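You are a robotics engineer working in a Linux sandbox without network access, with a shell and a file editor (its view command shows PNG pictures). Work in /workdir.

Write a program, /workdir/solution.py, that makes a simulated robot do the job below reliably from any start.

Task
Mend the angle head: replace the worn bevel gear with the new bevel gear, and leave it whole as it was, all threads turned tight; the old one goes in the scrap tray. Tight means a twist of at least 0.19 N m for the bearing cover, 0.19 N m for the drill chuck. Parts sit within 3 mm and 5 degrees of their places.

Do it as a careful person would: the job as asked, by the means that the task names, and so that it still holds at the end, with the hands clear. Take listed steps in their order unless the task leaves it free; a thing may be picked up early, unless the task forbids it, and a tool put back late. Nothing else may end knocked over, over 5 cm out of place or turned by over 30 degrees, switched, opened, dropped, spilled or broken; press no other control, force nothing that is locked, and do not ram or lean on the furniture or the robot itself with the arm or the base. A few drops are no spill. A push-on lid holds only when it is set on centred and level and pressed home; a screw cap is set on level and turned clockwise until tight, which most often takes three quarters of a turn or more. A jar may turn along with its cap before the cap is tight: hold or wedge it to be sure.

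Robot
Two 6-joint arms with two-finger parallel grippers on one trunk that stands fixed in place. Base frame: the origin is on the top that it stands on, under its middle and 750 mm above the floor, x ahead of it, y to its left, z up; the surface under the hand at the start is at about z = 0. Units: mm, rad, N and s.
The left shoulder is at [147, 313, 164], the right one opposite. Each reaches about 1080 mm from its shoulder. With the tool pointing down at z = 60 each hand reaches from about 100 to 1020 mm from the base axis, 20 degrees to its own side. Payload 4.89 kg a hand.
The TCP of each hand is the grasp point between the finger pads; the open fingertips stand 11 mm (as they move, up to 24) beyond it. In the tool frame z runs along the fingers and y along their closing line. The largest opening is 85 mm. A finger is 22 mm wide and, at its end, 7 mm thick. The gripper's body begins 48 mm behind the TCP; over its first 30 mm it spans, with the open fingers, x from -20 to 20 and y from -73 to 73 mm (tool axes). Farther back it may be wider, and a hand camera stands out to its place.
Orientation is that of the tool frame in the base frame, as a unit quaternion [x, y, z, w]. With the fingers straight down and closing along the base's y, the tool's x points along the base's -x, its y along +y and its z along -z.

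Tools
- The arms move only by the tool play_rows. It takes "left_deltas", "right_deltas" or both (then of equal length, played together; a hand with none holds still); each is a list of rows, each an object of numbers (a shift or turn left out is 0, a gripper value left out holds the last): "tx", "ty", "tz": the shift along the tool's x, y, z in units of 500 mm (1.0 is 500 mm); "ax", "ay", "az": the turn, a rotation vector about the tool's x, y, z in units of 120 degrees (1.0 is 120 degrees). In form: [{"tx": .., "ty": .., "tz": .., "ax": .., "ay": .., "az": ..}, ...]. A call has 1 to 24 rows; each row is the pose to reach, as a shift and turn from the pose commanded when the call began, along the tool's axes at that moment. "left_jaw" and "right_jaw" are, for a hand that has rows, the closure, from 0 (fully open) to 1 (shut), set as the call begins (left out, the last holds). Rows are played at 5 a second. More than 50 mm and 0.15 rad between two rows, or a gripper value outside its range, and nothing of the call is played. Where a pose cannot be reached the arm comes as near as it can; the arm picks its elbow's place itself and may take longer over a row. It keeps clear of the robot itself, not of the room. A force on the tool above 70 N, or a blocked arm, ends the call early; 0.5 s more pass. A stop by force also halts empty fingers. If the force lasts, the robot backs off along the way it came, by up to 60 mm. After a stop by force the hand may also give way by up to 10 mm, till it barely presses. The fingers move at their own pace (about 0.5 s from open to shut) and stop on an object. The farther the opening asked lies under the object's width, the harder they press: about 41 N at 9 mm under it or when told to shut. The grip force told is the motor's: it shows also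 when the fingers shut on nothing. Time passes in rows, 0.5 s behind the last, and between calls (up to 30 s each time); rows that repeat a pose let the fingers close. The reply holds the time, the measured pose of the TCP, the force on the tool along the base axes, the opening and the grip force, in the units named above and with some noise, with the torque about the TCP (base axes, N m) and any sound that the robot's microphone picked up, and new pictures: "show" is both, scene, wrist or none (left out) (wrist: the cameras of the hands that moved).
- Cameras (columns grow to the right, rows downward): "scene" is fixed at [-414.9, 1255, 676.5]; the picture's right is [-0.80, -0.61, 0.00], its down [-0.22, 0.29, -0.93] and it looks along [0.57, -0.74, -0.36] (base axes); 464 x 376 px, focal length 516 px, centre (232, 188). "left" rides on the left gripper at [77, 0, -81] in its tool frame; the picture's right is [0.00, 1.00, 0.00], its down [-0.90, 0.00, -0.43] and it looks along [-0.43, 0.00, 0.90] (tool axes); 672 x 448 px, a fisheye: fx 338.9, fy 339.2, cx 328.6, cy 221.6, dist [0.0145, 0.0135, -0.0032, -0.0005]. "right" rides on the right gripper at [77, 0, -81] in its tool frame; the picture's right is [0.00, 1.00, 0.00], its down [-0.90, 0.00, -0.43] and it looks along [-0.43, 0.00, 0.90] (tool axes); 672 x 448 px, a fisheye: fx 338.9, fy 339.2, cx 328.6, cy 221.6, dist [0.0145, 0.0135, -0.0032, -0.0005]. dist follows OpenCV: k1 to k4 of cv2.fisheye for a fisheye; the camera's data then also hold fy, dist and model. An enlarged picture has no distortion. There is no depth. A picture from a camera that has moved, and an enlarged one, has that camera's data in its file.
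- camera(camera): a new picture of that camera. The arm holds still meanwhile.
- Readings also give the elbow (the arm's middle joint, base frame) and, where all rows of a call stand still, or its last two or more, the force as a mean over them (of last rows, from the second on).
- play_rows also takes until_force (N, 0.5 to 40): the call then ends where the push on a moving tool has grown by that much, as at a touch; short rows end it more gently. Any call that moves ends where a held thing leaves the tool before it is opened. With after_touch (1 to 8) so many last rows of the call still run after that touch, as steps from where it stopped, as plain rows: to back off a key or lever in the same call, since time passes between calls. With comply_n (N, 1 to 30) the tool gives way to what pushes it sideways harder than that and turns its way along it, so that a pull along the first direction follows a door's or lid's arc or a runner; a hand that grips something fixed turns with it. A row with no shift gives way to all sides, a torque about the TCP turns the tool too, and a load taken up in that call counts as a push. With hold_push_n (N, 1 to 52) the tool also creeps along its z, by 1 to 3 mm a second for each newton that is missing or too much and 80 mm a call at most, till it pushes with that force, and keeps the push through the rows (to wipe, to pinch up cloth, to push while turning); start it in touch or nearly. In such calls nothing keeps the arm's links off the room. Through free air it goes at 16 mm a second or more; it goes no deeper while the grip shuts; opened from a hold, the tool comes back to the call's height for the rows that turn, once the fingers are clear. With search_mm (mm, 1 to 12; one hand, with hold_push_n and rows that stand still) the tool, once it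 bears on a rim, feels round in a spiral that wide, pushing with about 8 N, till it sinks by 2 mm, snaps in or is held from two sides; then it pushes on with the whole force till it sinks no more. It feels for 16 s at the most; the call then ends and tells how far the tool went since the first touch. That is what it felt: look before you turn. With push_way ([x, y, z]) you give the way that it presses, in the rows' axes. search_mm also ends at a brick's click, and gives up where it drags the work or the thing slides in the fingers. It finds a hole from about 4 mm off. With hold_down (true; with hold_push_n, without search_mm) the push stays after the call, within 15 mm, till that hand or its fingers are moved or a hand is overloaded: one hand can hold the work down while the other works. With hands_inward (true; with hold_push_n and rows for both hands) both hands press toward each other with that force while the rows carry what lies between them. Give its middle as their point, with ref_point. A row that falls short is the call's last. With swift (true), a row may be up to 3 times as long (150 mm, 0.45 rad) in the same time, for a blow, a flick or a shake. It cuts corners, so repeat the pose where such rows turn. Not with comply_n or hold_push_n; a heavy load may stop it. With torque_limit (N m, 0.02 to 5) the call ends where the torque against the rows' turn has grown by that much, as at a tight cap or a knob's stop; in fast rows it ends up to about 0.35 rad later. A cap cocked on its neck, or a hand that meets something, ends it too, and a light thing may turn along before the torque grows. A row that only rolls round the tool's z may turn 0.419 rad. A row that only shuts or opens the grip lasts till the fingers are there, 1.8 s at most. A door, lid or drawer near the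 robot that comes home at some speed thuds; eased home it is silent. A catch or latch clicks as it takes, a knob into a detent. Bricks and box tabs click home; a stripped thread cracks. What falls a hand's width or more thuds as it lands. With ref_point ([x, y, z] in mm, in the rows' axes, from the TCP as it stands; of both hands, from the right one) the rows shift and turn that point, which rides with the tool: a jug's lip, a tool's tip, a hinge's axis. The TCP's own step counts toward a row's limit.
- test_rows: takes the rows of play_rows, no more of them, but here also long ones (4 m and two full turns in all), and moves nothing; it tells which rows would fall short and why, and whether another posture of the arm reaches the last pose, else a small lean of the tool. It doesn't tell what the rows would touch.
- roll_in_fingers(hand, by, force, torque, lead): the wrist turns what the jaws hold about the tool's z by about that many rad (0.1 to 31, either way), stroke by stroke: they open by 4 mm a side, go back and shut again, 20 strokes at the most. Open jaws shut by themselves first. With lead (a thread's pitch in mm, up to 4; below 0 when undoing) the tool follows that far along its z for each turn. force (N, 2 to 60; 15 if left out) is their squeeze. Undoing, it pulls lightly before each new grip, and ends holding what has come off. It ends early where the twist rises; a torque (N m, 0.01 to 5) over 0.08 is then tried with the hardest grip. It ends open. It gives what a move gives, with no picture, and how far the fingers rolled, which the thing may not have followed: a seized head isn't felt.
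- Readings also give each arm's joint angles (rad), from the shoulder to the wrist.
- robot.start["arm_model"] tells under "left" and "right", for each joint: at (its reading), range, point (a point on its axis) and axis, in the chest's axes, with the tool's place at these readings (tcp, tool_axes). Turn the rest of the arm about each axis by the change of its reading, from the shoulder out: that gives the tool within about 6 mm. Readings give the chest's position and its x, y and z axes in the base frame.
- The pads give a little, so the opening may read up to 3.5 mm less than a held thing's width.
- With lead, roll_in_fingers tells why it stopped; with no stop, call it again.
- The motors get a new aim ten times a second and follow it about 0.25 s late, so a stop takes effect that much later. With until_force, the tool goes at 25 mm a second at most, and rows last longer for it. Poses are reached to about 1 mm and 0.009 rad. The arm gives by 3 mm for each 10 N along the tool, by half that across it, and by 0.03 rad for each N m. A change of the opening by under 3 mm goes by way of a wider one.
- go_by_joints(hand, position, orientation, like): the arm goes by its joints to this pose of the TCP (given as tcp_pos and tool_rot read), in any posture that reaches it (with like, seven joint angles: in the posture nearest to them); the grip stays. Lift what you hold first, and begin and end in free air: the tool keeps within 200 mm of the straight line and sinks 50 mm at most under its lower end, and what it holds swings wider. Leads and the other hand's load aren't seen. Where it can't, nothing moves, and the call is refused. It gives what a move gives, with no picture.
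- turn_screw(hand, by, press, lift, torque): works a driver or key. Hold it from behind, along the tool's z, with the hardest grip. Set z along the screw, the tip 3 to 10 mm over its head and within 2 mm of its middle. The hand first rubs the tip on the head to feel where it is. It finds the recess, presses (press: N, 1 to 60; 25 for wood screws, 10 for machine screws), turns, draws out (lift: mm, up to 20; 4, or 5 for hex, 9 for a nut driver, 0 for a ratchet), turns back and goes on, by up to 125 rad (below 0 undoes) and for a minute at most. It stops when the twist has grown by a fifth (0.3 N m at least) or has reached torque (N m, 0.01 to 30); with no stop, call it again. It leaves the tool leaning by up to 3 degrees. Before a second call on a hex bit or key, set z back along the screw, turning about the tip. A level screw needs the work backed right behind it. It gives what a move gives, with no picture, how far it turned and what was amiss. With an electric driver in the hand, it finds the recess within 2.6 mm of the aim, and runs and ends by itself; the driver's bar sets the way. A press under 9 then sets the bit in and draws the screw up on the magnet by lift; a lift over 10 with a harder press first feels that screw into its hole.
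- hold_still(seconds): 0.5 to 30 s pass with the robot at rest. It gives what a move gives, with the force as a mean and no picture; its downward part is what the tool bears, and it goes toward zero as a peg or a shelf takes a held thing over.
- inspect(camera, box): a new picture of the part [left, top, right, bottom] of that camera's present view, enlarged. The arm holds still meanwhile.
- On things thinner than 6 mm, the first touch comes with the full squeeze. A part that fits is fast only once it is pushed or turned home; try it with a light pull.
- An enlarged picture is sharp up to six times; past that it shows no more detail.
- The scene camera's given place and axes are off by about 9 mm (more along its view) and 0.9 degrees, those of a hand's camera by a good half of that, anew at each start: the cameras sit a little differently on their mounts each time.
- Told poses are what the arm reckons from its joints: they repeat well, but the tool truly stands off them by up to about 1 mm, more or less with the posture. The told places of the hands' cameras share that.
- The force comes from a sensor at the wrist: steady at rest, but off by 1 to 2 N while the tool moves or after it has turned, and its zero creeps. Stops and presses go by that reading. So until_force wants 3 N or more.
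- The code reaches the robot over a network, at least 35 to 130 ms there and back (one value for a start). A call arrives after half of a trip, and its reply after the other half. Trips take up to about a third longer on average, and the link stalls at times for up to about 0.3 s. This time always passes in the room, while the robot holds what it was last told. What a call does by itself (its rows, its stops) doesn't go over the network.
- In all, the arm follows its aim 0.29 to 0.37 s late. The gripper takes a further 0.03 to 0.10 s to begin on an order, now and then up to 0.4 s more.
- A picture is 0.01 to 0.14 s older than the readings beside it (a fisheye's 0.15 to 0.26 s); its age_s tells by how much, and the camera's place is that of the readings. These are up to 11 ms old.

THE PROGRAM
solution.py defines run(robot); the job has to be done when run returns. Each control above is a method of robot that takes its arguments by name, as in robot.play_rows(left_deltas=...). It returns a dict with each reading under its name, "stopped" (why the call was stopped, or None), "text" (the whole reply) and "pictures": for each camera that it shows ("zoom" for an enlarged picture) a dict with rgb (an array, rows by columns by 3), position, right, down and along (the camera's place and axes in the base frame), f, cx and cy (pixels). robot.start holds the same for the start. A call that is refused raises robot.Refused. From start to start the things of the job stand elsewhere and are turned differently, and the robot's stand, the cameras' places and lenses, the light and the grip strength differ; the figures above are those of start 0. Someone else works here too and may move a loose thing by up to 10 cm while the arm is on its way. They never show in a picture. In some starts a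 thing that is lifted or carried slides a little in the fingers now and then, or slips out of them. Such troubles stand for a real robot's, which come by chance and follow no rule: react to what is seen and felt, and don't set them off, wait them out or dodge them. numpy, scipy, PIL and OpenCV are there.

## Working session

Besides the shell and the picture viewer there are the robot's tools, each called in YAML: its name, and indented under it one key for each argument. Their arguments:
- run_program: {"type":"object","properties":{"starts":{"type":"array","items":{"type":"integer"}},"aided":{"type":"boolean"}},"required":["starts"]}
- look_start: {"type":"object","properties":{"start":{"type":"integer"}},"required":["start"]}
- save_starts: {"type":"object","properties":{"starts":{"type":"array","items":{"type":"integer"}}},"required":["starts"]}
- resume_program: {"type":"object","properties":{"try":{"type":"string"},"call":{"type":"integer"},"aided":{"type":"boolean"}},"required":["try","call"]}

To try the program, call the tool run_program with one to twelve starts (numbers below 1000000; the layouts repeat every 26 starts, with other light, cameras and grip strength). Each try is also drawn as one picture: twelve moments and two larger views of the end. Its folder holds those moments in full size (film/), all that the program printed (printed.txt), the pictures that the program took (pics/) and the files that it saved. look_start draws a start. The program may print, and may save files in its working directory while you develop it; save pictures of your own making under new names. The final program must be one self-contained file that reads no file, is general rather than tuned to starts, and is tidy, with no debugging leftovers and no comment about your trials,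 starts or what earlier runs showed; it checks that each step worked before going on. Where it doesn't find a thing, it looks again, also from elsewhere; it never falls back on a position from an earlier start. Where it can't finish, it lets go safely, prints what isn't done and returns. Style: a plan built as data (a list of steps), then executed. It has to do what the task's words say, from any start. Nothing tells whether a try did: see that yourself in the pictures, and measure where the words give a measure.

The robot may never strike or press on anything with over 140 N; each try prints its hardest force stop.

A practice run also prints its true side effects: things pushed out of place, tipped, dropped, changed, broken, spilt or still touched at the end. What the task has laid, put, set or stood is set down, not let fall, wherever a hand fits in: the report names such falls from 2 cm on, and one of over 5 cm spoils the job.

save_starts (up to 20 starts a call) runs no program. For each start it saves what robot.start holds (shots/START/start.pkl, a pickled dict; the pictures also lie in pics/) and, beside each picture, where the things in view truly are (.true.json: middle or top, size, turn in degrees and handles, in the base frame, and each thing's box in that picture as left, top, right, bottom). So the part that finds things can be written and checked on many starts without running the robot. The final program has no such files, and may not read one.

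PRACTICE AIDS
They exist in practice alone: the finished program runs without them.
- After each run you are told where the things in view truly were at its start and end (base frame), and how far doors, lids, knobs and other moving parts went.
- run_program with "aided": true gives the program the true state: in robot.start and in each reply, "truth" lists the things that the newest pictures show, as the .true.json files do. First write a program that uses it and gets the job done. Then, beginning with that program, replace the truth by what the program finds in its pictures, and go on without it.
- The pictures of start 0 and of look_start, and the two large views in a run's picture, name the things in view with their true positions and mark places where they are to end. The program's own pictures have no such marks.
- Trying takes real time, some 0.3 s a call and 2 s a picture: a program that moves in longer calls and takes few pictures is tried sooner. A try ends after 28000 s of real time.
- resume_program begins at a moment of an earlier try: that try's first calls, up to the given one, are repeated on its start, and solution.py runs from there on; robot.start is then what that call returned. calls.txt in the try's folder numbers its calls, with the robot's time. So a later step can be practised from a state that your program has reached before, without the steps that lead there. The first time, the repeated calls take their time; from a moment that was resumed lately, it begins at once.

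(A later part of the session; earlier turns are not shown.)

```bash
cd /workdir; cat src/30_vision.py
```

```text
# ---------------------------------------------------------------------------- seeing

def ramp(values, low, high):
    return np.clip((values - low) / (high - low), 0, 1)


def colour_shares(level):
    """How much each pixel looks like each colour of the job, from its logarithmic levels."""
    warm, yellow = level[..., 0] - level[..., 1], level[..., 1] - level[..., 2]
    shares = {
        "red": ramp(np.minimum(warm - yellow, warm), 0.2, 0.6),
        "green": ramp(np.minimum(-warm, 2.4 * yellow), 0.15, 0.35),
        "blue": ramp(np.minimum(-yellow, 0.03 - warm), 0.07, 0.2),
        "brass": ramp(np.minimum(yellow - warm, 0.35 + 1.5 * warm), 0.15, 0.5),
        "rust": ramp(np.minimum(warm, yellow), 0.1, 0.3) * ramp(np.abs(warm - yellow), 0.45, 0.25),
    }
    plain = ramp(np.ptp(level, axis=-1), 0.75, 0.45) * ramp(shares["blue"] + shares["green"], 1, 0)
    shares["black"] = plain * ramp(level.max(-1), -0.45, -1.2)
    return shares


class View:
    """A picture of the hand camera, with the bench's colour taken as grey."""

    def __init__(self, picture, mount, grey):
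        self.lens = picture
        self.told = frame(np.c_[picture["right"], picture["down"], picture["along"]],
                          picture["position"])
        self.pose = self.told @ mount
        smooth = cv2.GaussianBlur(picture["rgb"].astype(np.float32), (0, 0), 0.8)
        self.level = np.log((smooth + 4) / (grey + 4)).astype(np.float32)
        self.shares = colour_shares(self.level)
        self.clear = np.ones(smooth.shape[:2], np.float32)

    def hide(self, corners):
        """Mark what a solid with these corners covers."""
        cv2.fillConvexPoly(self.clear, cv2.convexHull(self.project(corners).astype(np.int32)), 0)

    def fill_teeth(self, colour, distance):
        """Close the gaps between a gear's teeth, so that its outline is round."""
        size = int(5 * self.lens["f"] / distance) | 1
        disc = cv2.getStructuringElement(cv2.MORPH_ELLIPSE, (size, size))
        self.shares[colour] = cv2.morphologyEx(self.shares[colour], cv2.MORPH_CLOSE, disc)

    def project(self, points):
        return project(self.lens, self.pose, points)

    def sample(self, image, points):
        """Values of an image of this view at a two-dimensional array of points."""
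        return cv2.remap(image, self.project(points).astype(np.float32), None, cv2.INTER_LINEAR)

    def edges(self, shape, pose, reach):
        """Edges within reach of the outline: the outline's points, the normals of the planes
        through the camera that their edges lie in, and how many points were in sight."""
        eye = carry(inverse(pose), self.pose[:3, 3])
        points, outward = shape.outline(eye)
        if not len(points):
            return points, outward, 0
        offsets = np.arange(-reach - 0.6, reach + 0.65, 0.1)
        lines = carry(pose, points[:, None] + outward[:, None] * offsets[:, None])
        blur = max(2.0, 12 * gap(eye, shape.middle) / self.lens["f"])
        fall, step = (-2.5 * blur * ndimage.gaussian_filter1d(self.sample(image, lines), blur, 1, 1)
                      for image in (self.shares[shape.colour], self.level))
        clear = ndimage.minimum_filter1d(self.sample(self.clear, lines), 11) > 0.99
        strength = clear * (fall + (reach < 3) * 0.6 * np.tanh(np.linalg.norm(step, axis=-1) / 0.6))
        best = np.arange(len(points)), (strength * np.exp(-(offsets / reach) ** 2)).argmax(1)
        in_sight = clear[:, len(offsets) // 2]
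        found = in_sight & (strength[best] > 0.2)
        edge = carry(inverse(self.pose), lines[best])
        outward = outward @ (inverse(self.pose) @ pose)[:3, :3].T
        return points[found], unit(np.cross(edge, np.cross(outward, edge)))[found], in_sight.sum()

    def match(self, shape, pose, reach):
        """Slide a part over the bench to where its coloured area and that area's edges match the
        picture best. Gives the pose, its merit, and the contrast between the area and its border."""
        eye, middle = self.pose[:3, 3], carry(pose, shape.middle)
        right = unit(np.cross(self.pose[:3, 1], middle - eye))
        down = unit(np.cross(middle - eye, right))
        steps = np.arange(-40 - reach, 41 + reach)
        screen = middle + steps[:, None, None] * down + steps[:, None] * right
        rays = unit(screen[reach:reach + 81, reach:reach + 81].reshape(-1, 3) - eye) @ pose[:3, :3]
        area = shape.cast(carry(inverse(pose), eye), rays)[0].reshape(81, 81).astype(np.float32)
        border = cv2.dilate(area, cv2.getStructuringElement(cv2.MORPH_ELLIPSE, (5, 5))) - area
        clear = self.sample(self.clear, screen)
        share = clear * self.sample(self.shares[shape.colour], screen)
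        inside, around = (cv2.matchTemplate(share, zone, cv2.TM_CCORR)
                          / np.maximum(cv2.matchTemplate(clear, zone, cv2.TM_CCORR), 0.6 * zone.sum() + 20)
                          for zone in (area, border))
        contrast, outline = inside - 1.5 * around, edge_field(area[..., None])
        merit = 0.5 * contrast + cv2.matchTemplate(
            edge_field(self.sample(self.level, screen)), outline / np.sum(outline ** 2 + 1e-4), cv2.TM_CCORR)
        row, column = np.unravel_index(merit.argmax(), merit.shape)
        ray = screen[row + 40, column + 40] - eye
        return (shift(*(eye + ray * (middle[2] - eye[2]) / ray[2] - middle)) @ pose,
                merit[row, column], contrast[row, column])


def edge_field(image):
    """At each sharp edge of an image a unit vector at twice the edge's angle; little elsewhere."""
    dx, dy = (cv2.Scharr(image, -1, *order).reshape(image.shape) / 32 for order in ((1, 0), (0, 1)))
    field = np.dstack([np.mean(dx * dx - dy * dy, -1), np.mean(2 * dx * dy, -1)])
    return field / (np.linalg.norm(field, axis=-1, keepdims=True) + 0.01)


def project(lens, camera, points):
    seen = carry(inverse(camera), points)
    if "dist" in lens:
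        aside = np.hypot(seen[..., :1], seen[..., 1:2]) + 1e-9
        angle = np.minimum(np.arctan2(aside, seen[..., 2:]), 1.5)
        scale = angle * np.polyval([*lens["dist"][::-1], 1], angle ** 2) / aside
    else:
        scale = 1 / np.maximum(seen[..., 2:], 1)
    return seen[..., :2] * scale * [lens["f"], lens.get("fy", lens["f"])] + [lens["cx"], lens["cy"]]


def misfit(edges, part_in_camera):
    points, planes, _ = edges
    return np.sum(carry(part_in_camera, points) * planes, axis=1)


def solve(residuals, x, scale):
    """Robust least squares that also keeps each unknown near zero, give or take one."""
    for _ in range(4):
        errors = residuals(x)
        slopes = np.array([(residuals(x + step) - errors) * 1e4 for step in np.eye(len(x)) / 1e4])
        weighed = slopes / (1 + (errors / scale) ** 2)
        x = x - np.linalg.solve(weighed @ slopes.T + np.eye(len(x)) / 4, weighed @ errors + x / 4)
    return x


def fit(shape, views, pose, ways, reaches=(4, 2, 1, 0.7)):
    """Refine a part's pose on its outline. Each of the ways is a likely error: a shift and a
    turn, in the part's axes and about its middle. Gives the pose and a score from 0 to 1."""
    def moved(x):
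        return pose @ about(shape.middle, nudge(x @ ways))

    def residuals(x):
        placed = moved(x)
        return np.concatenate([misfit(e, inverse(v.pose) @ placed) for e, v in zip(edges, views)])

    x = np.zeros(len(ways))
    for reach in reaches:
        edges = [view.edges(shape, moved(x), reach) for view in views]
        x = solve(residuals, x, reach / 4)
    outlined = np.sum(np.abs(residuals(x)) < 0.45) / max(sum(count for *_, count in edges), 40)
    contrast = np.mean([view.match(shape, moved(x), 0)[2] for view in views])
    return moved(x), float(outlined * ramp(contrast, 0.05, 0.3))


def calibrate(views, chuck):
    """From views of the closed head and the chuck's rough pose: how the camera truly sits on its
    mount, the chuck's pose, and the share of its outline that fits."""
    spread = np.array([4, 4, 8, 0.01, 0.01, 0.01, 10, 10, 0.03])
    seen = [(CHUCK.shape, np.eye(4)), (COVER.shape, shift(z=COVER.seat - CHUCK.seat))]

    def unknowns(x):
        return nudge((x * spread)[:6]), shift(*(x * spread)[6:]) @ chuck

    def residuals(x):
        mount, pose = unknowns(x)
        return np.concatenate([misfit(e, inverse(view.told @ mount) @ pose @ below)
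                               for view, below, e in edges])

    edges = []
    for view in views:
        alone = fit(CHUCK.shape, [view], view.match(CHUCK.shape, chuck, 32)[0], 8 * np.eye(3, 6))[0]
        edges.append((view, np.eye(4), view.edges(CHUCK.shape, alone, 1)))
    x = solve(residuals, np.zeros(9), 10)
    for reach in (2, 1, 0.7):
        mount, pose = unknowns(x)
        for view in views:
            view.pose = view.told @ mount
        edges = [(view, below, view.edges(shape, pose @ below, reach))
                 for view in views for shape, below in seen]
        x = solve(residuals, x, reach / 4)
    return *unknowns(x), np.sum(np.abs(residuals(x)) < 0.45) / max(sum(e[2] for *_, e in edges), 40)


def best(fits):
    return max(fits, key=lambda found: found[1])


def best_fit(shape, views, starts, ways):
    """The best fit from any of the starting poses; the first good one will do."""
    fits = []
    for start, reaches in itertools.product(starts, [(1.5, 0.7), (4, 2, 1, 0.7)]):
        fits.append(fit(shape, views, start, ways, reaches))
        if fits[-1][1] > 0.92:
            break
    return best(fits)


def leaning(shape, spot, angle, heading, floor=0.0):
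    """A part on the floor with its middle over the spot and its axis leaning toward the heading."""
    pose = turn(z=heading) @ turn(y=angle) @ shift(*-shape.middle)
    return shift(*spot[:2], floor - carry(pose, shape.skin)[:, 2].min()) @ pose


def headings_for(angle, count):
    """So many ways for a part to lean by this angle, or one if its axis is upright."""
    return np.arange(count if math.sin(angle) > 0.1 else 1) * math.tau / count


def squared(part, pose):
    """The same pose of a round part, with its y level and the bearing's upper face as its top."""
    middle, axis = carry(pose, part.shape.middle), pose[:3, 2]
    if part is BEARING and axis[2] < 0:
        axis = -axis
    return (shift(*middle) @ turn(z=math.atan2(axis[1], axis[0]))
            @ turn(y=math.acos(np.clip(axis[2], -1, 1))) @ shift(*-part.shape.middle))


def heading_of(pose):
    """Where a squared pose leans to."""
    return math.atan2(-pose[0, 1], pose[1, 1])


def locate(part, views, guess, floor):
    """A loose part's pose in enlarged views (the nearest last), however it lies, and the score."""
    shape, near = part.shape, views[-1]

    def matches(angle, count):
        """The likeliest few of so many rough poses at this lean."""
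        found = [near.match(shape, leaning(shape, carry(guess, shape.middle), angle, heading, floor), 45)
                 for heading in headings_for(angle, count)]
        return [pose for pose, merit, _ in sorted(found, key=lambda f: -f[1])[:count // 5] if merit > 0.1]

    def resting(start):
        """Fit on the floor: only the place and the heading are free."""
        ways = np.zeros((3, 6))
        ways[:2, :3], ways[2, 3:] = 5 * start[:2, :3], 0.2 * start[2, :3]
        pose, score = best_fit(shape, [near], [start], ways)
        others = [best_fit(shape, [view], [pose], ways / 4) for view in views[:-1]]
        return pose, min([score] + [s + 0.1 * (2.5 - gap(p[:3, 3], pose[:3, 3])) for p, s in others])

    def propped(start):
        """Fit at any lean and height, which is less likely; and on the floor again from there."""
        pose, score = best_fit(shape, views, [start], np.diag([5, 5, 5, 0.2, 0.2, 0]))
        pose = squared(part, pose)
        lift = carry(pose, shape.skin)[:, 2].min() - floor
        rest = min(part.rests, key=lambda angle: abs(angle - lean(pose)))
        level = leaning(shape, carry(pose, shape.middle), rest, heading_of(pose), floor)
        return best([(pose, score - 0.05 - max(-0.02 * lift, min(0.015 * lift, 0.15))),
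                     resting(near.match(shape, level, 10)[0])])

    start = near.match(shape, guess, 45)[0]
    fits = [resting(start) if lean(guess) < 0.02 else propped(start)]
    if best(fits)[1] < 0.9:
        fits += [resting(pose) for angle in part.rests for pose in matches(angle, 32)]
        starts = [pose for pose, _ in sorted(fits, key=lambda found: -found[1])[:3]]
        starts += [pose for angle in (0.45, 0.9, 1.4, 2.7) for pose in matches(angle, 12)]
        fits += map(propped, starts)
    return best(fits)
```

```bash
cd /workdir; cat src/40_bench.py
```

```text
# ---------------------------------------------------------------------------- the bench

CELL = 3.0
CORNER = np.array([-150.0, -450.0])
HEADINGS = np.arange(24) * math.tau / 24
GRID = CORNER + CELL * np.stack(np.mgrid[:300, :450], -1)


def layer(z):
    return np.dstack([GRID, np.full(GRID.shape[:2], float(z))])


def away(point):
    """Each cell's distance from a point."""
    return np.linalg.norm(GRID - np.asarray(point)[:2], axis=-1)


def cell_of(points):
    index = np.rint((np.asarray(points)[..., :2] - CORNER) / CELL).astype(int)
    return np.clip(index[..., 0], 0, GRID.shape[0] - 1), np.clip(index[..., 1], 0, GRID.shape[1] - 1)


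def room(free):
    """Each cell's distance from the nearest cell that isn't free."""
    return CELL * cv2.distanceTransform(free.astype(np.uint8), cv2.DIST_L2, 5)


def blurred(plan, radius):
    return cv2.GaussianBlur(plan, (0, 0), radius / CELL)


def largest(mask):
    labels, count = ndimage.label(mask)
    return labels == 1 + np.bincount(labels.ravel())[1:].argmax() if count else mask


def main_patch(mask, radius):
    """The largest stretch of the mask in which a disc of this radius can move about."""
    return room(~largest(room(mask) > radius)) < radius + CELL


def bare_bench(view):
    """The cells that a view shows as grey and smooth."""
    level = view.sample(view.level, layer(0))
    rough = cv2.morphologyEx(level, cv2.MORPH_GRADIENT, np.ones((3, 3))).mean(-1)
    return ((view.sample(view.clear, layer(0)) > 0.99) & (np.ptp(level, axis=-1) < 0.22)
            & (rough < 0.1) & (level.mean(-1) > -0.8))


def paint(plan, points, value):
    """Fill in the plan under a solid with these corners."""
    corners = np.column_stack(cell_of(points)[::-1]).astype(np.int32)
    return cv2.fillConvexPoly(plan, cv2.convexHull(corners), value)


def footprint(points):
    return paint(np.zeros(GRID.shape[:2]), points, 1) > 0


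class Bench:
    """What stands where, as plans seen from above."""

    def __init__(self):
        self.axis = None                 # of the spindle
        self.tray = self.plate = self.clutter = np.zeros(GRID.shape[:2], bool)
        self.poses = {}                  # where each part was last known to be
        mast = np.where(np.abs(GRID[..., 1]) < 35, 4 * (35 - GRID[..., 0]), 0)
        self.robot = np.max([mast, 130 * (away((0, 0)) < 70), 240 * (away(LEFT_BASE) < 80)], axis=0)
        self.fixed = self.robot

    @staticmethod
    def guess_axis(views):
        """Where a black chuck stands over a blue cover on a green plate, in all of the views."""
        stack = [("black", CHUCK.seat + 15, 12), ("blue", COVER.seat, 25), ("green", 6, 50)]
        score = np.prod([blurred(view.sample(view.shares[colour] * view.clear, layer(z)), radius)
                         for view in views for colour, z, radius in stack], axis=0)
        if score.max() ** (1 / (3 * len(views))) < 0.12:
            raise Setback("the angle head isn't to be seen")
        return GRID.reshape(-1, 2)[score.argmax()]

    def chart(self, views, axis):
        """Enter the head, and whatever else keeps the bench from being bare in all of the views."""
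        def block(heading, back, front, half_width):
            along, aside = np.moveaxis((GRID - axis) @ turn(z=heading)[:2, :2], -1, 0)
            return (back < along) & (along < front) & (np.abs(aside) < half_width)

        green = np.max([view.sample(view.shares["green"], layer(6)) for view in views], axis=0)
        heading = max(np.arange(0, math.tau, 0.05), key=lambda h: green[block(h, -40, 118, 50)].sum())
        self.axis, self.plate = axis, block(heading, -42, 120, 52)
        head = np.max([8 * self.plate, 6 * block(heading, -34, -6, 77), 6 * block(heading, 84, 112, 77),
                       52 * block(heading, 0, 130, 24), 62 * block(heading, 66, 94, 44),
                       52 * (away(axis) < 30), SPINDLE_TOP * (away(axis) < 6)], axis=0)
        bulk = np.dstack([GRID, np.where(away(axis) < 20, CHUCK.seat + CHUCK.shape.height, head)])[head > 0]
        eye = views[-1].pose[:3, 3]
        covered = footprint(np.r_[bulk, eye + (bulk - eye) * eye[2] / (eye[2] - bulk[:, 2:])])
        known = room(~(covered | self.tray)) < 20
        bare = np.any([main_patch(bare_bench(view) | known, 8) for view in views], axis=0)
        beyond = room(~ndimage.binary_fill_holes(main_patch(bare, 24)))
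        self.clutter = (room(beyond < 32) < 32) & (room(self.robot <= 0) > 50)
        # Beyond the head stand cards that lean away from the robot: they rise with depth, and their
        # sides are steep. What stands on the right arm's own side is passed over at a safe height.
        depth = CELL * np.cumsum(self.clutter & (GRID[..., 0] > GRID[self.plate][:, 0].max()), axis=0)
        cards = np.minimum(2 * ndimage.maximum_filter1d(depth, 31, axis=1), 290)
        self.fixed = np.max([self.robot, head, cards * (cards > 45),
                             self.clutter * np.where(GRID[..., 1] < 0, 135, 60)], axis=0)

    def find_tray(self, view):
        """Enter the red tray if the view shows all of it."""
        rim, foot = (view.sample(view.shares["red"], layer(z)) > 0.4 for z in (28, 2))
        cells = GRID[largest(room(ndimage.binary_fill_holes(rim & foot)) > CELL)]
        if len(cells) * CELL ** 2 > 5000:
            middle, size, angle = cv2.minAreaRect(cells.astype(np.float32))
            if 80 < min(size) and 110 < max(size) < 150:
                self.tray = footprint(cv2.boxPoints((middle, np.add(size, 2 * CELL), angle)))
                return True
        return False

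    def sightings(self, view, part, least=0.003):
        """Places where a wide view shows a patch of the part's colour and size, likeliest first."""
        shape = part.shape
        share = view.sample(view.shares[shape.colour] * view.clear, layer(min(shape.height, 20)))
        if shape.colour == "red":
            share[room(~self.tray) < 15] = 0
        score = blurred(share, 0.5 * shape.radius) - 1.3 * blurred(share, 1.4 * shape.radius)
        peaks = ((score == ndimage.maximum_filter(score, 13)) & (score > least)
                 & (room(self.clutter) < 15) & (self.robot <= 0))
        if part in self.poses:
            score = score / (1 + away(self.poses[part][:2, 3]) / 200)
        return list(GRID[peaks][np.argsort(-score[peaks])])

    def follow_moves(self, view):
        """Shift each loose part that a wide view shows to have gone to a place near by."""
        for part, pose in self.poses.items():
            in_sight = view.sample(view.clear, carry(pose, part.shape.bands)).min() > 0.99
            if in_sight and not self.on_spindle(part):
                middle = carry(pose, part.shape.middle)[:2]
                spot = min(self.sightings(view, part, 0.08), key=lambda s: gap(s, middle), default=middle)
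                if 15 < gap(spot, middle) < 130:
                    self.poses[part] = shift(*(spot - middle)) @ pose

    def floor(self, spot):
        return 4.0 if self.tray[cell_of(spot)] else 8.0 * self.plate[cell_of(spot)]

    def on_spindle(self, part):
        pose = self.poses.get(part)
        return (pose is not None and gap(pose[:2, 3], self.axis) < 4 and lean(pose) < 0.15
                and 30 < pose[2, 3] < SPINDLE_TOP)

    def seated(self, part, height):
        return self.on_spindle(part) and abs(self.poses[part][2, 3] - height) < 2.5

    def has_room_for(self, part, pose):
        """A part can't lie inside of what is fixed to the bench."""
        middle = carry(pose, part.shape.middle)
        return middle[2] > self.fixed[away(middle) < 6].min() or self.clutter[cell_of(middle)]

    def in_tray(self, part):
        middle = carry(self.poses[part], part.shape.middle)
        return room(self.tray)[cell_of(middle)] > 15 and middle[2] < 28

    def heights(self, without=None):
        """The height of everything but one part."""
        bands = [band for part, pose in self.poses.items() if part is not without
                 for band in carry(pose, part.shape.bands)]
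        parts = np.zeros(GRID.shape[:2])
        for band in sorted(bands, key=lambda points: points[:, 2].max()):
            paint(parts, band, band[:, 2].max())
        return np.max([self.fixed, parts, np.where(room(self.tray) > 9, 4, 29 * self.tray)], axis=0)

    def free_spots(self, part, need, count):
        """Spots with so much bare bench round them, or else the most, the handiest first."""
        space = room((self.heights(part) <= 0) & (away(LEFT_BASE) > 110) & (away((0, 0)) > 110))
        cost = (away(self.axis) + 12 * np.maximum(need - space, 0)
                + 4 * np.maximum(np.abs(GRID[..., 0] - self.axis[0]) - 85, 0))
        cost[(away(SHOULDER) > 850) | (away(SHOULDER) < 400) | (space < 40)] = np.inf
        return spread_out(cost, count, 45)

    def tray_spots(self, part):
        space = room(self.tray & (self.heights(part) < 10))
        return spread_out(np.where(space > 22, -space, np.inf), 7, 14)


def spread_out(cost, count, distance):
    spots = []
    while len(spots) < count and np.isfinite(cost.min()):
        spots.append(GRID.reshape(-1, 2)[cost.argmin()])
        cost = np.where(away(spots[-1]) < distance, np.inf, cost)
    return spots


def effort(route):
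    """A route's length, with its high stretches counted for more."""
    return np.linalg.norm(np.diff(route[:, :3, 3], axis=0), axis=1) @ route[1:, 2, 3]


class Obstacles:
    """Tests poses of the hand against a plan of heights, and against the grips that have failed."""

    def __init__(self, heights, failed=()):
        self.failed = failed
        self.tight, self.loose = (
            cv2.dilate(heights.astype(np.float32), cv2.getStructuringElement(cv2.MORPH_ELLIPSE, (n, n)))
            for n in (3, 9))

    def headroom(self, poses, opening, load=np.zeros((0, 3))):
        """For each pose, the least height of the arm and its load over what is next to them, and
        over what is a little farther off; minus infinity where the arm can't take the pose."""
        headroom = np.full((2, len(poses)), -np.inf)
        possible = np.flatnonzero(Posture.of(poses).possible)
        skin = np.r_[hand_skin(round(opening)), load]
        for first in range(0, len(possible), 100):
            chunk = possible[first:first + 100]
            hands = skin @ poses[chunk, :3, :3].transpose(0, 2, 1) + poses[chunk, None, :3, 3]
            points = np.concatenate([hands, Posture.of(poses[chunk]).skin()], axis=1)
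            cells = cell_of(points)
            headroom[:, chunk] = [(points[..., 2] - plan[cells]).min(1)
                                  for plan in (self.tight, self.loose)]
        return headroom

    def route(self, start, goal, detour, opening, load):
        """Poses that lead to the goal, so far to one side of the straight line and over all that is
        in the way; none if that can't be done. A load stays as low as it can."""
        path = np.r_[[start], between(start, goal, 7)]
        level = path[:, :3, 3] * (1, 1, 0)
        gone, to_go = (np.linalg.norm(level - level[end], axis=1) for end in (0, -1))
        aside = np.sign(detour) * np.minimum(np.minimum(gone, to_go), abs(detour))
        path[:, :3, 3] += aside[:, None] * np.cross((0, 0, 1), unit(level[-1] - level[0]))
        margin = 14 if len(load) else 4
        if len(load):
            path[1:-1, 2, 3] = min(start[2, 3], goal[2, 3])
        for _ in range(4):
            for i, height in enumerate((path[:, 2, 3] - 1.5 * np.abs(gone - gone[1:-1, None])).max(1), 1):
                path[i] = eased(shift(z=height - path[i, 2, 3]) @ path[i])
            tight, loose = self.headroom(path, opening, load)
            cramped = (gone < 30) & (loose[0] < margin) | (to_go < 30) & (loose[-1] < margin)
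            lack = np.where(cramped, -tight, margin - loose)[1:]
            if lack.max() <= 0:
                return path[1:]
            if lack.max() > 160:
                break
            path[1:-1, 2, 3] += np.where(lack > 0, lack + 2, 0)[:-1]
        return []

    def awkwardness(self, hands, rise=10.0):
        """What it costs to grip with the hand in each of these poses and then rise so far."""
        raised = Posture.of(shift(z=rise) @ hands)
        failures = sum((np.linalg.norm(hands[:, :3, 3] - failed[:3, 3], axis=1) < 20)
                       & (np.linalg.norm(hands[:, :3, :3] - failed[:3, :3], axis=(1, 2)) < 0.6)
                       for failed in self.failed)
        cost = (2 * np.arccos(np.minimum(-hands[:, 2, 2], 1)) + 2 * np.abs(hands[:, 2, 1]) + failures
                + 0.1 * np.abs(raised.roll) + 0.03 * np.maximum(raised.stretch - EASY_STRETCH, 0))
        return np.where(raised.possible & (failures < 2), cost, np.inf)

    def holds(self, grip, poses, opening, rise=10.0):
        """For each slant at which a part in one of these poses can be gripped and raised so far:
        a cost and the best pose of the hand."""
        spins = np.array([turn(z=heading) for heading in HEADINGS])
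        slanted = np.array([grip.hand(slant) for slant in grip.slants])
        hands = np.array(poses)[:, None, None] @ spins[:, None] @ slanted
        downward = (hands[..., 2, 2] < -0.3) & (np.abs(hands[..., 2, 1]) < 0.55)
        (ranks, _, slants), hands = np.nonzero(downward), hands[downward]
        opened = hands @ shift(z=fingertip(grip.width) - fingertip(opening))
        tight, loose = self.headroom(opened, opening)
        cost = self.awkwardness(hands, rise) + 0.1 * ranks + 0.5 * (loose < 1)
        usable = np.flatnonzero((tight > 1) & (cost < np.inf))
        return {grip.slants[slants[i]]: (cost[i], hands[i])
                for i in usable[np.argsort(-cost[usable])]}

    def pinches(self, shape, pose):
        """Ways to nip a part from any side at all, the handiest first: the hand's pose, the
        part's width between the fingers, and their opening."""
        middle, options = carry(pose, shape.middle), []
        for heading, tilt, cant in itertools.product(HEADINGS, (0, 0.3, -0.3, 0.6, -0.6), (0, 0.3, -0.3)):
            hand = eased(stance(middle, heading_of(pose) + heading, tilt) @ turn(x=cant))
            points = carry(inverse(hand) @ pose, shape.fine_skin)
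            sides = points[:, 1].min(), points[:, 1].max()
            one, other = (points[np.abs(points[:, 1] - side) < 0.8] for side in sides)
            width = sides[1] - sides[0]
            skew = gap(one.mean(0)[::2], other.mean(0)[::2]) / width
            depth = max(one[:, 2].min(), other[:, 2].min()) + 8 - fingertip(width)
            for aside in (0, -7, 7):
                x = (one[:, 0].mean() + other[:, 0].mean()) / 2 + aside
                if skew < 0.6 and max(np.abs(patch[:, 0] - x).min() for patch in (one, other)) < PAD - 4:
                    nip = hand @ shift(x, sum(sides) / 2, depth)
                    cost = 3 * skew + 0.1 * abs(aside) + self.awkwardness(nip[None])[0]
                    options += [(cost, nip, width, width + 16), (cost + 0.8, nip, width, width + 8)]
        for cost, hand, width, opening in sorted(options, key=lambda option: option[0]):
            opened = hand @ shift(z=fingertip(width) - fingertip(opening))
            if cost < np.inf and self.headroom(opened[None], opening)[0] > 1:
                yield hand, width, opening
```

```bash
cd /workdir; cat src/50_arm.py src/55_turn.py src/70_plan.py
```

```text
# ---------------------------------------------------------------------------- moving

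class Arm:
    """The right arm and its camera. Rows count from the commanded pose, so that is kept as aim."""

    def __init__(self, robot):
        self.robot, self.readings = robot, dict(robot.start)
        self.aim = self.pose
        self.lens = robot.start["pictures"]["right"]
        self.mount, self.grey = np.eye(4), np.full(3, 128.0)
        self.camera = inverse(self.pose) @ self.view(self.lens).told

    @property
    def pose(self):
        return frame(Rotation.from_quat(self.readings["right_tool_rot"]).as_matrix(),
                     self.readings["right_tcp_pos"])

    @property
    def opening(self):
        return float(np.clip(self.readings["right_width"], 0, 85))

    @property
    def grips(self):
        return self.readings["right_grip_force"] > 6

    def twist(self, axis):
        """The torque on the hand round an upright axis, in N m."""
        x, y = (self.pose[:2, 3] - axis) / 1000
        force = self.readings["right_force"]
        return self.readings["right_ft_torque"][2] + x * force[1] - y * force[0]

    def call(self, name, **arguments):
        try:
            reply = getattr(self.robot, name)(**arguments)
        except self.robot.Refused as refusal:
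            raise Setback(f"{name} was refused: {refusal}") from None
        self.readings.update(reply)
        return reply

    def view(self, picture):
        view = View(picture, self.mount, self.grey)
        for box in finger_boxes(self.opening) + [PALM]:
            view.hide(carry(self.pose, list(itertools.product(*np.add(box, (-0.7, 0.7))))))
        return view

    def look(self, balance=False):
        """A wide view; with balance, its middle is taken to show mostly bare bench."""
        picture = self.call("camera", camera="right")["pictures"]["right"]
        if balance:
            self.grey = np.median(picture["rgb"][100:330, 200:450].reshape(-1, 3), axis=0)
        return self.view(picture)

    def zoom(self, point, radius, part):
        """An enlarged view of what lies within the radius of a point."""
        camera = self.pose @ self.camera @ self.mount
        distance = gap(point, camera[:3, 3])
        size = np.array(self.lens["rgb"].shape[1::-1])
        half = int(np.clip(radius * self.lens["f"] / distance, 40, 200))
        middle = np.clip(project(self.lens, camera, point), half, size - half).astype(int)
        box = [int(edge) for edge in (*(middle - half), *(middle + half))]
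        view = self.view(self.call("inspect", camera="right", box=box)["pictures"]["zoom"])
        if part in (WORN_GEAR, NEW_GEAR):
            view.fill_teeth(part.shape.colour, distance)
        return view

    def rows(self, poses):
        rows, previous = [], np.zeros(3)
        for pose in poses:
            step = inverse(self.aim) @ pose
            swing = rotvec(step)
            swing = previous = min(swing, swing - math.tau * unit(swing), key=lambda v: gap(v, previous))
            numbers = np.r_[step[:3, 3] / 500, swing / math.radians(120)]
            rows.append(dict(zip(("tx", "ty", "tz", "ax", "ay", "az"), numbers.round(7).tolist())))
        return rows

    def allows(self, poses):
        """Whether the arm gets through these poses without meeting the robot itself."""
        some = [poses[i] for i in np.unique(np.linspace(0, len(poses) - 1, 16).round().astype(int))]
        return "fall short" not in self.call("test_rows", right_deltas=self.rows(some))["text"]

    def play(self, poses, opening=None, **options):
        """One call's worth of poses. Tells whether a limit given in the options ended it."""
        if opening is not None:
            options["right_jaw"] = float(np.clip(1 - opening / 85, 0, 1))
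        reply = self.call("play_rows", right_deltas=self.rows(poses), **options)
        stopped, short = reply["stopped"] or "", "out of reach" in reply["text"]
        if "commanded pose" in stopped or short or "hold_push_n" in options:
            self.aim = self.pose
        elif stopped:
            self.aim = shift(z=self.pose[2, 3] - poses[-1][2, 3]) @ poses[-1]
        else:
            self.aim = poses[-1]
        if short or (stopped and "asked" not in stopped and "search_mm" not in options):
            raise Setback(stopped or "the arm fell short")
        return bool(stopped)

    def move(self, *goals, stride=40, **options):
        """Go straight through one pose after the other, so many mm a row at most."""
        path = [pose for a, b in zip((self.aim, *goals), goals) for pose in between(a, b, stride)]
        poses, last = [], self.aim
        for pose, following in zip(path, path[1:]):
            if gap(last[:3, 3], following[:3, 3]) > stride or gap(last[:3, :3], following[:3, :3]) > 0.18:
                poses.append(last := pose)
        poses.append(path[-1])
        batch = 12 if max(gap(pose[:3, :3], self.aim[:3, :3]) for pose in poses) > 1.9 else 24
        return any(self.play(poses[i:i + batch], **options) for i in range(0, len(poses), batch))

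    def feel(self, rise, force):
        """Go up or down slowly; tells whether something stood against it."""
        return self.move(shift(z=rise) @ self.aim, stride=4 if abs(rise) > 30 else 2, until_force=force)

    def jaws(self, opening, rows=1):
        self.play([self.aim] * rows, opening)

    def trust_readings(self, share):
        """In free air, take part of the difference between aim and reading as the aim's error."""
        error = inverse(self.aim) @ self.pose
        if np.linalg.norm(error[:3, 3]) > 3:
            share = 1
        self.aim = self.aim @ nudge(share * np.r_[error[:3, 3], rotvec(error)])

    def line_up(self, goal):
        """Go to a pose near by, as exactly as the arm can."""
        for _ in range(4):
            self.play([*between(self.aim, goal, 15), goal])
            if gap(self.pose[:2, 3], goal[:2, 3]) < 0.4:
                break
            self.trust_readings(0.5)


def fold_left_arm(arm):
    """Tuck the left arm up and swing it back, which turns its shoulder away from the work."""
    model = arm.robot.start["arm_model"]["left"]
    now, back = arm.readings["left_joint angles"][0], 2.2
    for swing in np.linspace(now, back, 1 + math.ceil(abs(back - now) / 1.3)):
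        angles = [float(swing), -0.55, 0.0, 1.65, 1.1, math.pi / 2, 0.0]
        pose = shift(*arm.readings["chest position"])
        for axis, point, was, angle in zip(model["axis"], model["point"], model["at"], angles):
            pose = pose @ about(point, turn(*np.multiply(axis, angle - was)))
        pose = pose @ frame(np.transpose(model["tool_axes"]), model["tcp"])
        arm.call("go_by_joints", hand="left", position=pose[:3, 3].tolist(), like=angles,
                 orientation=Rotation.from_matrix(pose[:3, :3]).as_quat().tolist())
    if abs(arm.readings["left_joint angles"][0] - back) > 0.2:
        raise Setback("the left arm didn't swing back")


class Turning:
    """Turns a threaded part stroke by stroke: grip, swing round the spindle, open, swing back."""

    TWIST, LEAST_TWIST = 0.3, 0.25       # N m to tighten with, and to accept; the task asks for 0.19

    def __init__(self, arm, part, axis, height, hand, first, last):
        self.arm, self.part, self.axis, self.height = arm, part, axis, height
        self.hand, self.first, self.last = hand, first, last
        self.width, self.stroke = part.grips[0].width, last - first
        self.rate = 0.41 if hand[2, 2] < -0.9999 else 0.14
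        self.feed = part.pitch * self.stroke / math.tau
        self.most_strokes = math.ceil((part.thread + 2.5 * part.pitch) / self.feed)

    def stance(self, heading):
        return shift(*self.axis, self.height) @ turn(z=heading) @ self.hand

    def held(self):
        """The pose that the part would have if it were fixed in the hand."""
        return self.arm.pose @ inverse(self.hand)

    def swing(self, start, angle, rise=0.0, rate=None):
        shares = np.linspace(0, 1, 1 + math.ceil(abs(angle) / (rate or self.rate)))
        return [start @ inverse(self.hand) @ shift(z=s * rise) @ turn(z=s * angle) @ self.hand
                for s in shares]

    def regrip(self, heading, squeeze):
        arm, aimed = self.arm, self.arm.aim @ inverse(self.hand)
        middle = (self.first + self.last) / 2
        now = middle + wrap(math.atan2(aimed[1, 0], aimed[0, 0]) - middle)
        arm.jaws(self.width + 9)
        arm.play(self.swing(self.stance(now), heading - now))
        arm.trust_readings(0.5)
        arm.jaws(self.width - squeeze)
        if abs(arm.opening - self.width) > 3:
            raise Setback(f"the fingers didn't close on the {self.part.name}")

    def centre(self, before, after):
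        """The gripped part has pulled the hand round its true axis: move the estimate there."""
        spin = (after @ inverse(before))[:2, :2]
        centre = np.linalg.solve(np.eye(2) - spin, after[:2, 3] - spin @ before[:2, 3])
        self.axis += 0.4 * np.clip(centre - self.axis, -2, 2)

    def undo(self):
        """Unscrew till the part follows a light pull, and leave it resting on the spindle."""
        arm, part, pull = self.arm, self.part, 3.5
        for count in range(self.most_strokes):
            self.regrip(self.first, squeeze=8 if count else 12)
            before = self.held()
            if count == 0:
                arm.play(self.swing(arm.aim, 0.1, rate=0.025))
            poses = self.swing(arm.aim, self.stroke - 0.1 * (count == 0), self.feed)
            arm.play(poses[1:] + [shift(z=pull) @ poses[-1]] * 3)
            if self.held()[2, 3] - before[2, 3] > self.feed + 0.65 * pull:
                arm.move(shift(z=-pull) @ arm.aim)
                arm.jaws(self.width + 16)
                return
            self.centre(before, self.held())
            self.height = min(self.height + self.feed, part.seat + part.thread)
        raise Setback(f"the {part.name} doesn't come off its thread")

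    def do_up(self):
        """Run the part down with a light grip, then tighten it with a firm one. Gives the twist."""
        arm, part = self.arm, self.part
        for _ in range(self.most_strokes):
            self.regrip(self.last, squeeze=4.5)
            before = self.held()
            if not arm.play(self.swing(arm.aim, -self.stroke, -self.feed - 1)[1:], torque_limit=0.2):
                self.centre(before, self.held())
                self.height = max(self.height - self.feed, part.seat)
                continue
            self.regrip((self.first + self.last) / 2 + 0.22, squeeze=12)
            arm.play([arm.aim] * 3)
            slack = arm.twist(self.axis)
            if arm.play(self.swing(arm.aim, -0.44, rate=0.02)[1:], torque_limit=self.TWIST):
                arm.play([arm.aim] * 3)
                twist = abs(arm.twist(self.axis) - slack)
                if twist >= self.LEAST_TWIST:
                    arm.jaws(self.width + 16)
                    return twist
        raise Setback(f"the {part.name} doesn't get tight")


PLAN = [
    (Job.make_room,),
    (Job.survey,),
    (Job.find_spindle,),
    (Job.have_ready, NEW_GEAR),
    (Job.take_off, CHUCK),
    (Job.take_off, COVER),
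    (Job.take_off, BEARING),
    (Job.scrap, WORN_GEAR),
    (Job.put_on, NEW_GEAR),
    (Job.put_on, BEARING),
    (Job.put_on, COVER),
    (Job.screw_tight, COVER),
    (Job.put_on, CHUCK),
    (Job.screw_tight, CHUCK),
    (Job.scrap, WORN_GEAR),
    (Job.withdraw,),
]
ATTEMPTS = 6


def describe(step):
    action, *parts = step
    return action.__doc__.format(*(part.name for part in parts))


def attempt(job, step):
    """Do one step, starting it afresh after each setback. Tells whether it got done."""
    action, *parts = step
    for _ in range(ATTEMPTS):
        try:
            action(job, *parts)
            return True
        except Setback as setback:
            print(f"Setback in '{describe(step)}': {setback}")
        try:
            job.recover()
        except Setback as setback:
            print(f"Setback while getting clear: {setback}")
    return False


def run(robot):
    job = Job(robot)
    for index, step in enumerate(PLAN):
        if not attempt(job, step):
            attempt(job, PLAN[-1])
            print("Not done:", "; ".join(describe(left) for left in PLAN[index:-1]))
            return
    print("Done: the new gear is in, the head is closed tight and the worn gear is in the tray.")
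```

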